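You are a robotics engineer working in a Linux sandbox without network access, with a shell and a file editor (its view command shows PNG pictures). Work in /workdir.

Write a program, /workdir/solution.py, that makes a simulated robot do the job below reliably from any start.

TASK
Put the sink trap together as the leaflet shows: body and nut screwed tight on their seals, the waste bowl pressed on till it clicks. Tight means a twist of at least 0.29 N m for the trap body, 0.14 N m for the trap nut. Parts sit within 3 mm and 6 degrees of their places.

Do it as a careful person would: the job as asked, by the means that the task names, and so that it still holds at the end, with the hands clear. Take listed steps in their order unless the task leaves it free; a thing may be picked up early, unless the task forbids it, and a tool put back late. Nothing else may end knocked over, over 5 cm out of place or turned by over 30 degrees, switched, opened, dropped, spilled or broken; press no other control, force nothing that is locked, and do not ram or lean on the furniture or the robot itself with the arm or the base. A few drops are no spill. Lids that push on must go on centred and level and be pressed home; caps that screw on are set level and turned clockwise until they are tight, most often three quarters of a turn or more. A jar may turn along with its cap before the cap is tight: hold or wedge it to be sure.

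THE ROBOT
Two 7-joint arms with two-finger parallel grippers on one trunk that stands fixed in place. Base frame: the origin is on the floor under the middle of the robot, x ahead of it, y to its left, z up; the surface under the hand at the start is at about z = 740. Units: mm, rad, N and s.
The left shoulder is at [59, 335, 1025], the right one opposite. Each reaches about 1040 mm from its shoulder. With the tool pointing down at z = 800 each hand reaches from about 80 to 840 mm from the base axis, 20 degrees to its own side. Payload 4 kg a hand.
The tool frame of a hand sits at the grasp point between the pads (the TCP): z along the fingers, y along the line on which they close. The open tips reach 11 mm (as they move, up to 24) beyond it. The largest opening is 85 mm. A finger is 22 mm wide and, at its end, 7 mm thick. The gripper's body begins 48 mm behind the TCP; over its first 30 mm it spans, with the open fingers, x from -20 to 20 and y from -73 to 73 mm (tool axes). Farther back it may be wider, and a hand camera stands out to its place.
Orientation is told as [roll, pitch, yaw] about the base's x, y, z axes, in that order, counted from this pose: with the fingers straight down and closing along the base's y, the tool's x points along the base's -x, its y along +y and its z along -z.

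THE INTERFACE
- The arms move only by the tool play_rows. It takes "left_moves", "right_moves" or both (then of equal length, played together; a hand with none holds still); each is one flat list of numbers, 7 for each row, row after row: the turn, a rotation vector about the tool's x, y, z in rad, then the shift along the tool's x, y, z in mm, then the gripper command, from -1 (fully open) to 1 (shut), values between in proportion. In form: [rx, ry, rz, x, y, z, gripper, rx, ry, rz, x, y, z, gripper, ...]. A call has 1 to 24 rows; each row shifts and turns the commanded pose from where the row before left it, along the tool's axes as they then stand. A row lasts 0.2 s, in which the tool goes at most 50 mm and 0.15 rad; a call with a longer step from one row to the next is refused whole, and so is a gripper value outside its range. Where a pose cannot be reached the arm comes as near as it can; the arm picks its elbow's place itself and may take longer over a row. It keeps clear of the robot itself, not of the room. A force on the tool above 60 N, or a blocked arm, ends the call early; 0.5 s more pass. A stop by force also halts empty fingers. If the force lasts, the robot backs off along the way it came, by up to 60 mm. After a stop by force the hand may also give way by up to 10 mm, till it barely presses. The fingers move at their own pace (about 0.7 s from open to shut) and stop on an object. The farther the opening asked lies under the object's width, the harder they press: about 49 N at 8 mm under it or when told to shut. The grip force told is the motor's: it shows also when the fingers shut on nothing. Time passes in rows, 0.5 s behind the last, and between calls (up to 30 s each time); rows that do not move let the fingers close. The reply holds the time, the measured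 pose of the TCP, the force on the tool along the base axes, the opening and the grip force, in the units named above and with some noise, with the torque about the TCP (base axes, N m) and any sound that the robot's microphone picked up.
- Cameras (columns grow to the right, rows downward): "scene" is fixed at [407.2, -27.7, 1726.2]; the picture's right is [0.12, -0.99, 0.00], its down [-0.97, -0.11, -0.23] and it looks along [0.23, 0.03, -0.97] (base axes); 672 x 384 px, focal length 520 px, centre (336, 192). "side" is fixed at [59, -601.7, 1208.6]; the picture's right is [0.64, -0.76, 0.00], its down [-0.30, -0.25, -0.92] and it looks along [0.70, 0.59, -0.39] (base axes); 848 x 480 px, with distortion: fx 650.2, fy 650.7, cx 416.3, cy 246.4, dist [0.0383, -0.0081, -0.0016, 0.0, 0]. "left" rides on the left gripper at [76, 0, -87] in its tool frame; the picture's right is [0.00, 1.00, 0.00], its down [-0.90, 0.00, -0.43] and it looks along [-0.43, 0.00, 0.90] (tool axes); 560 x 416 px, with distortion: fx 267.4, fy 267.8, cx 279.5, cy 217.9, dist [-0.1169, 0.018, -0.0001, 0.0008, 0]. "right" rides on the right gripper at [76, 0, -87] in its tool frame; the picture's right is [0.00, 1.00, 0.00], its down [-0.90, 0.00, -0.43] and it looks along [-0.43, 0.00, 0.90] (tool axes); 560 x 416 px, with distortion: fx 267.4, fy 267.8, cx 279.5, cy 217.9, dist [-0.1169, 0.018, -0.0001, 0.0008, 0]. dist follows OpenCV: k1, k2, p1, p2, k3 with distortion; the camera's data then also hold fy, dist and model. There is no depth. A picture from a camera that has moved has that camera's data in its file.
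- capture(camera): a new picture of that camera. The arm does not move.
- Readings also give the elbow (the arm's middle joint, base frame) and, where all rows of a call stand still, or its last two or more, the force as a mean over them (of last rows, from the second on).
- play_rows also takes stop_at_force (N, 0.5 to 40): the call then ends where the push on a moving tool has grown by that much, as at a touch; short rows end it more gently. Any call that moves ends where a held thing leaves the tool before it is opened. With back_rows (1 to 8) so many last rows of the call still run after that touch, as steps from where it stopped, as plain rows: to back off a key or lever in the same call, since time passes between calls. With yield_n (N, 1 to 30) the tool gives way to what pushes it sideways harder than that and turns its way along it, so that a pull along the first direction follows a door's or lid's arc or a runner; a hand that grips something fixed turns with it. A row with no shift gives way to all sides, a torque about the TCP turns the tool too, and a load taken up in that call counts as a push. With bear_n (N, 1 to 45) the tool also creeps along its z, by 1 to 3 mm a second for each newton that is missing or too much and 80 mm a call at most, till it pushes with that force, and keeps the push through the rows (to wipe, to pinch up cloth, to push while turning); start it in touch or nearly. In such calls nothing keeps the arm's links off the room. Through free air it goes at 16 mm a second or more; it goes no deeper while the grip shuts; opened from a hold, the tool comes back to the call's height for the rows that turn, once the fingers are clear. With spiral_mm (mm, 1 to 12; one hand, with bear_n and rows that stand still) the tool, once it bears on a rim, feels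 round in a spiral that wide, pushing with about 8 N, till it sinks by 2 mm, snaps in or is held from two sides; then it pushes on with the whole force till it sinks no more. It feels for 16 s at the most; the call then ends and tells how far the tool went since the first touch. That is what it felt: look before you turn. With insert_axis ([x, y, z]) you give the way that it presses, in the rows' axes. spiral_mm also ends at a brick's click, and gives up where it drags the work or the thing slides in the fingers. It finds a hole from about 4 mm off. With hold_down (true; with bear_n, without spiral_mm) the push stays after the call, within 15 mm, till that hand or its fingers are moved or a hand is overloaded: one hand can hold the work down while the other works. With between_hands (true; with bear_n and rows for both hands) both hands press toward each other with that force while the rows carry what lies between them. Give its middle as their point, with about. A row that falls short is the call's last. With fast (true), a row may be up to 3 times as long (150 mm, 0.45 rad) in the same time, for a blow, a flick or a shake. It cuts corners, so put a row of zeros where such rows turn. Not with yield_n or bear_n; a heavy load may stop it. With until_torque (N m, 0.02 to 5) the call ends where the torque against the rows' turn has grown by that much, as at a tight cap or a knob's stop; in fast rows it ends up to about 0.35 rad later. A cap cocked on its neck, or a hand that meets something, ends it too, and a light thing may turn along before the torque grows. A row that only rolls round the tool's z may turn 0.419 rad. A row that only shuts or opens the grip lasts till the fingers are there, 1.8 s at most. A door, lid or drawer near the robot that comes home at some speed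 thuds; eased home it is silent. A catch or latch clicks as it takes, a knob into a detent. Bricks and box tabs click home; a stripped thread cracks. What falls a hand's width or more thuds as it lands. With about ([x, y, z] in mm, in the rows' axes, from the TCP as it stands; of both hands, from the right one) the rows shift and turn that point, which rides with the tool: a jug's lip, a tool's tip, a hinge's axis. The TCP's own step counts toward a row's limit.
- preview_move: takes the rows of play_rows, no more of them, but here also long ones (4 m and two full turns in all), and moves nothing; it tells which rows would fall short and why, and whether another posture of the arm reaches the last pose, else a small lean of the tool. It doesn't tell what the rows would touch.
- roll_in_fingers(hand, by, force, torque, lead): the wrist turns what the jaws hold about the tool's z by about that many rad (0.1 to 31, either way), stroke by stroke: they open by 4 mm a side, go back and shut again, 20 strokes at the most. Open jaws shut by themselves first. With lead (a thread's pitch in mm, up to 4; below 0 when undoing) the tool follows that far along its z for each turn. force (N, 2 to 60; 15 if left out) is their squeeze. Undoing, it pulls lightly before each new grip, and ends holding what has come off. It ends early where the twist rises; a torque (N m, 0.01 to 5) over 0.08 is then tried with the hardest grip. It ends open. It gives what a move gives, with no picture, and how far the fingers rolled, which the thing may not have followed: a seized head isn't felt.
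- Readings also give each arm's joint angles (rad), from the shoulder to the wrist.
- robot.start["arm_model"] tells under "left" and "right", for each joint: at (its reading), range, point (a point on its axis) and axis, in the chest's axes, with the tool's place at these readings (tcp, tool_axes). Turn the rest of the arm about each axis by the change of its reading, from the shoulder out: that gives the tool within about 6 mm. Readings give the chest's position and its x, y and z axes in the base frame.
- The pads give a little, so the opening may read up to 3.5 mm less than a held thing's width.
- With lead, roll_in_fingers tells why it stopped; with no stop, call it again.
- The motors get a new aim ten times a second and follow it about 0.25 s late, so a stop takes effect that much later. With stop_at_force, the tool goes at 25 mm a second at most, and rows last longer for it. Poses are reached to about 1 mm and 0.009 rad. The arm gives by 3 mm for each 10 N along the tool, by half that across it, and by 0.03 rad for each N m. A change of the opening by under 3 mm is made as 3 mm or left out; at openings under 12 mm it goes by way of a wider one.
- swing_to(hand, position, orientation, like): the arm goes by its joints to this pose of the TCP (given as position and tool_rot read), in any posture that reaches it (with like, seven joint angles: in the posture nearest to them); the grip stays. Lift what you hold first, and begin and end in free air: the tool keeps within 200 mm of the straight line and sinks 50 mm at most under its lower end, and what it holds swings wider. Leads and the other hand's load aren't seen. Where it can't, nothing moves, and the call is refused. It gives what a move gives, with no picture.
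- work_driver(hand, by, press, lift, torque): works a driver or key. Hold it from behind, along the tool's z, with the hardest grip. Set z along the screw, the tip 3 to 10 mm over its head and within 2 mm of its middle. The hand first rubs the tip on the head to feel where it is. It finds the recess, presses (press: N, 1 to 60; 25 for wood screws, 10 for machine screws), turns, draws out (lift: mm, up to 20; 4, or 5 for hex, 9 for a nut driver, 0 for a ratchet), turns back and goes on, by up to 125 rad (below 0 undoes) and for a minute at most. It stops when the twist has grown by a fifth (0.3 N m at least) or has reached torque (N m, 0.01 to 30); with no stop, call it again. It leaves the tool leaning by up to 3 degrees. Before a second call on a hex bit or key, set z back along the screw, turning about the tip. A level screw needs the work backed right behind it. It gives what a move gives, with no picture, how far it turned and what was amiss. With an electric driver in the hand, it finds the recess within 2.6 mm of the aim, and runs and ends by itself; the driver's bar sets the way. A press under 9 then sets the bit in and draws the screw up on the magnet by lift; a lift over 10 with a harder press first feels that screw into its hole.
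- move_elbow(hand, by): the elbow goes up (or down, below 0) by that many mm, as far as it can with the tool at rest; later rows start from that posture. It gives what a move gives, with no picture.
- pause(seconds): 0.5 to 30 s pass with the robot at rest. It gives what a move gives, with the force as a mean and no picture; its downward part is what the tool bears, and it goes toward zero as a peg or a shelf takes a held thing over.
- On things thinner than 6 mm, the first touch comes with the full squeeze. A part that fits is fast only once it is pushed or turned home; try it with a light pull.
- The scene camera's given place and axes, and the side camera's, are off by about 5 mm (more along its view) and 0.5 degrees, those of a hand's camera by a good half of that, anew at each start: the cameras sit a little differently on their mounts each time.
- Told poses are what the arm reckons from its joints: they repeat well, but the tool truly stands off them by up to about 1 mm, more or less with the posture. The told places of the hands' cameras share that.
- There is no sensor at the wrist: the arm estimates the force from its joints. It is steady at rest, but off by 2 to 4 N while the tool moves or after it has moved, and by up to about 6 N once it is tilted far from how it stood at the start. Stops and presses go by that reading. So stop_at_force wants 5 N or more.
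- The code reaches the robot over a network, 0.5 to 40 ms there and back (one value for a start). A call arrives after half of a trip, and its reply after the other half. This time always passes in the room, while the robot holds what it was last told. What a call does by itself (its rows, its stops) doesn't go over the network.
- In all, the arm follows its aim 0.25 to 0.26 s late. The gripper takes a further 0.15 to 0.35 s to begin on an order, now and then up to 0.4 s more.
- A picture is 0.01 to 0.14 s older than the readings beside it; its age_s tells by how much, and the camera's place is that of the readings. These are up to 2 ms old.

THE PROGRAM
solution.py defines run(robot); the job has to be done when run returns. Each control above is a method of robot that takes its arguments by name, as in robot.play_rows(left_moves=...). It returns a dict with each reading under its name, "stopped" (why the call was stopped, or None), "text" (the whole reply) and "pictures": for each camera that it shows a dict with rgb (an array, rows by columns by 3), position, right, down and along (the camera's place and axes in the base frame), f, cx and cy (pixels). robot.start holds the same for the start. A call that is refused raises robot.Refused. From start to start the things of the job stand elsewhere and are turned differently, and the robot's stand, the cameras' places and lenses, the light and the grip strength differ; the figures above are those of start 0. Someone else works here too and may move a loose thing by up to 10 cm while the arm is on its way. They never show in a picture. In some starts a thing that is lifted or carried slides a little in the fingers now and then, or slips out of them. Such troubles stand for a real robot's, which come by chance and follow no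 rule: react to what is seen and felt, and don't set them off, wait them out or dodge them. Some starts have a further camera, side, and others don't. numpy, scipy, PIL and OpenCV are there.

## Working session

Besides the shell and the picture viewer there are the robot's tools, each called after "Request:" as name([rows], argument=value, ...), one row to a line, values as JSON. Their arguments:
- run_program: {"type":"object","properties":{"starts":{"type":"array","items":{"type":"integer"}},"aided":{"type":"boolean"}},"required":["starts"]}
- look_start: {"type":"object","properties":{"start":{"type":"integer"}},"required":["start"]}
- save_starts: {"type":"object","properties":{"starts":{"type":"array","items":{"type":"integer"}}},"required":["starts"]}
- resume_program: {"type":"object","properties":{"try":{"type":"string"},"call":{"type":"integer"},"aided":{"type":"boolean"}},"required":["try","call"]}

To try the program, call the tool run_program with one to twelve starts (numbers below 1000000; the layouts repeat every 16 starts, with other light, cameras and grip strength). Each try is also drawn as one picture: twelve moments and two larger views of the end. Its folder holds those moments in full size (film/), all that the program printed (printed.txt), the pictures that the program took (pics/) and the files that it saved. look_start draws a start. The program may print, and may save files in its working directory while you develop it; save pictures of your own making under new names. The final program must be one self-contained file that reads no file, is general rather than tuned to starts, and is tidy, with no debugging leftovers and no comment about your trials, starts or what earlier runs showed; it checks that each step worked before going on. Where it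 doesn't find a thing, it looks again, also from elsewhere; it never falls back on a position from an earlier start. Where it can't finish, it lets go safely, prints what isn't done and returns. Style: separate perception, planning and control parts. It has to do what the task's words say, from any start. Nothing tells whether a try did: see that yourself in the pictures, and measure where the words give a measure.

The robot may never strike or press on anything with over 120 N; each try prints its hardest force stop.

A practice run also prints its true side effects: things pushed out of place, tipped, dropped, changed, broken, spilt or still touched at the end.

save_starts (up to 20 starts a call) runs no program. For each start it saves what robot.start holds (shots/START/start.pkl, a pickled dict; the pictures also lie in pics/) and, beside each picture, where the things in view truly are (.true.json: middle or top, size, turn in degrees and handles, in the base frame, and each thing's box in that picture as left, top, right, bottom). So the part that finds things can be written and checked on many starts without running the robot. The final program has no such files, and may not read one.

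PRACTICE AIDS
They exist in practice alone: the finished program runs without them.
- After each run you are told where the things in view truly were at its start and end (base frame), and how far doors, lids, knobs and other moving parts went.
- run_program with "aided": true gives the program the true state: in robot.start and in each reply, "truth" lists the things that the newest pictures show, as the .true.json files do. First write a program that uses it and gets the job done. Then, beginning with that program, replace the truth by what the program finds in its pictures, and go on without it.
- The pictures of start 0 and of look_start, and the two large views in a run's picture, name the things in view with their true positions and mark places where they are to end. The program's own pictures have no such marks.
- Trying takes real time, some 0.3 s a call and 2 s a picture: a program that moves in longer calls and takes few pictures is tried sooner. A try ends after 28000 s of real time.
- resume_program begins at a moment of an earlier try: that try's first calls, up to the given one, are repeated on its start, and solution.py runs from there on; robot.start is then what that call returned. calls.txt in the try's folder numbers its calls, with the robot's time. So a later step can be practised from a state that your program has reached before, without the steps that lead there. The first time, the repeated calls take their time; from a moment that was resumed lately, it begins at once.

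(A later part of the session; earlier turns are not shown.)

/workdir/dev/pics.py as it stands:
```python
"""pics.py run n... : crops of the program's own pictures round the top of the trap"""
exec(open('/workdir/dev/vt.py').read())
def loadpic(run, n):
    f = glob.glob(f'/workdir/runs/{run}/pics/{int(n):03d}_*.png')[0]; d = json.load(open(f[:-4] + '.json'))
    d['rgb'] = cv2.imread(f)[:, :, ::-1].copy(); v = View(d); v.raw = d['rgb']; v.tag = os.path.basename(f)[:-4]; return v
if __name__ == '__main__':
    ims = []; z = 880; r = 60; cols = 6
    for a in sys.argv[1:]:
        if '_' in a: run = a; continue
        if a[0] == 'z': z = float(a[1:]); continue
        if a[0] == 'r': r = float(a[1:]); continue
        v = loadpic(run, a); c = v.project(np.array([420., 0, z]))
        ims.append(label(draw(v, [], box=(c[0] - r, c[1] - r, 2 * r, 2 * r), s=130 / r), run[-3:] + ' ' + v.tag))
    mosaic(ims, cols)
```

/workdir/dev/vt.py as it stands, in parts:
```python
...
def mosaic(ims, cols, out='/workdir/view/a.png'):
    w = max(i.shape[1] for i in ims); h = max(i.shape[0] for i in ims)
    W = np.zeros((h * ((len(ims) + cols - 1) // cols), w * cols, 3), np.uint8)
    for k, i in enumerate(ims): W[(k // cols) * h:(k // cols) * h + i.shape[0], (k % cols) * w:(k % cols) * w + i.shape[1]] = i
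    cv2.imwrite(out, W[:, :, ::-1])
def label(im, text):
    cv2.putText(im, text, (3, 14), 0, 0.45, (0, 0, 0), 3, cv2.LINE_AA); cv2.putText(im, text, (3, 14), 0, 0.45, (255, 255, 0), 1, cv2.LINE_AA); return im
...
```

View /workdir/dev/out.png

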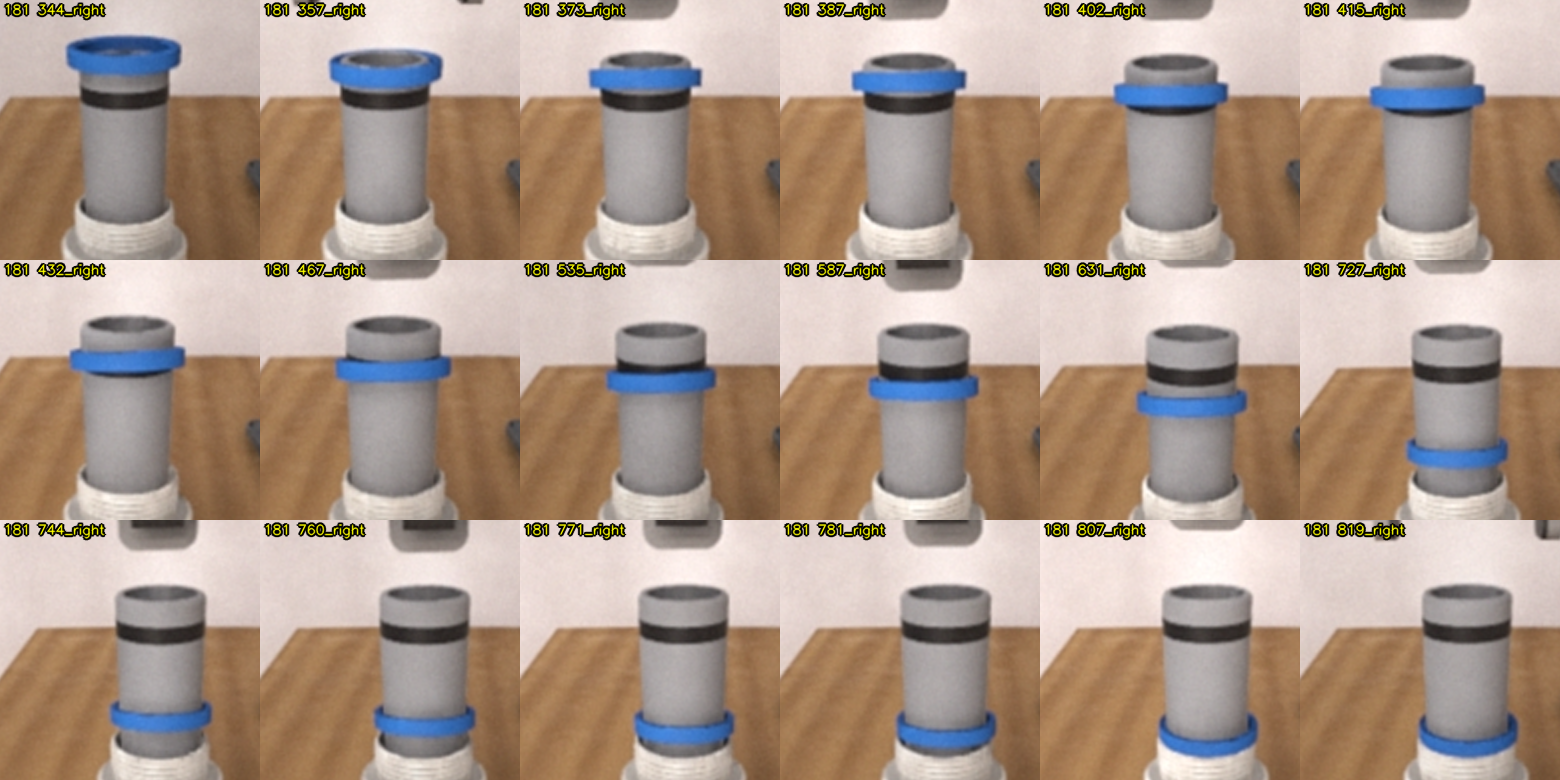

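```bash
cd /workdir; cmp solution.py dev/final_h.py && cmp solution.py runs/101_start182/solution.py && echo "solution.py is the tried file"; python3 dev/lint.py; grep -nE "DEV|pickle|truth|open\(|start [0-9]|trial|earlier run" solution.py; grep -n "^import\|^from" solution.py; grep -n "#" solution.py | grep -v "# ====" | cut -c1-150
python3 - <<'EOF'
exec(open('/workdir/dev/pics.py').read().split("if __name__")[0])
ns = sorted(int(os.path.basename(f).split('_')[0]) for f in glob.glob('/workdir/runs/101_start177/pics/*_left.png'))
ns = [n for n in ns if 78 < n < 200][:18]
mosaic([label(cv2.resize(loadpic('101_start177', n).raw, (260, 193), interpolation=cv2.INTER_AREA), str(n)) for n in ns], 6, '/workdir/dev/out.png')
EOF
```

```text
solution.py is the tried file
unused __matmul__
2364 lines
[] []
6:import copy
7:import re
8:from collections import namedtuple
9:from functools import lru_cache
11:import cv2
12:import numpy as np
13:from scipy.spatial.transform import Rotation
17:# Geometry
126:# Models of the parts and the hands
264:# Height of each part's foot above the table in the finished trap.
267:# The tilt at which a part lies on its side, and the tilt from which it safely rights itself.
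396:# Perception: fitting the models to pictures
615:# Perception: finding and measuring parts
856:# Perception: what is known about the bench
998:# Control
1258:# Planning: grasps and routes
1283:# How far off its neck's axis and how tilted a seal still goes on, and the fingertips' gap for pushing it down.
1304:            # The fingertips' lower corners have to be at the wall.
1594:# Skills: moving about, handling loose parts, working on the trap
2096:# The job
2301:                # The part has met something or is gone; pressing on would do no good.
```

View /workdir/dev/out.png

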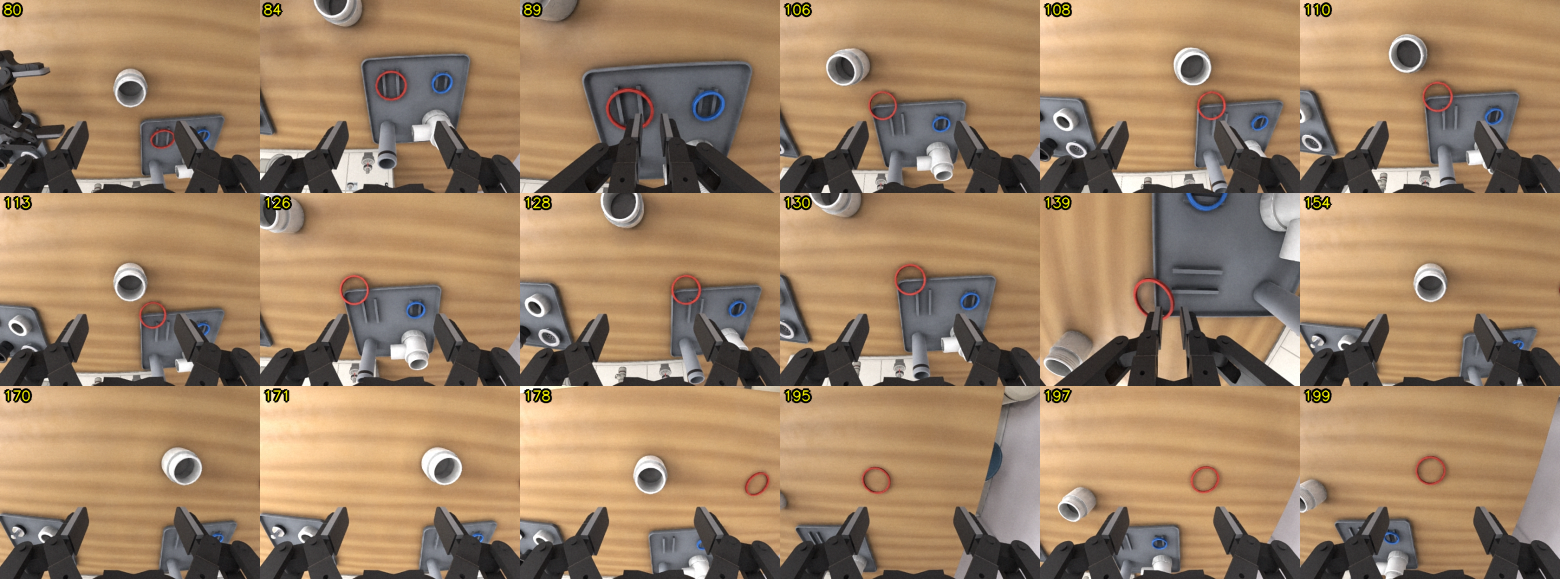

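```bash
cd /workdir && cmp solution.py dev/final_h.py && echo identical && python3 -m py_compile solution.py && echo compiles && wc -l solution.py && grep -nE "open\(|pickle|imwrite|imread|np\.load|np\.save|truth" solution.py | head
```

```text
identical
compiles
2363 solution.py
```

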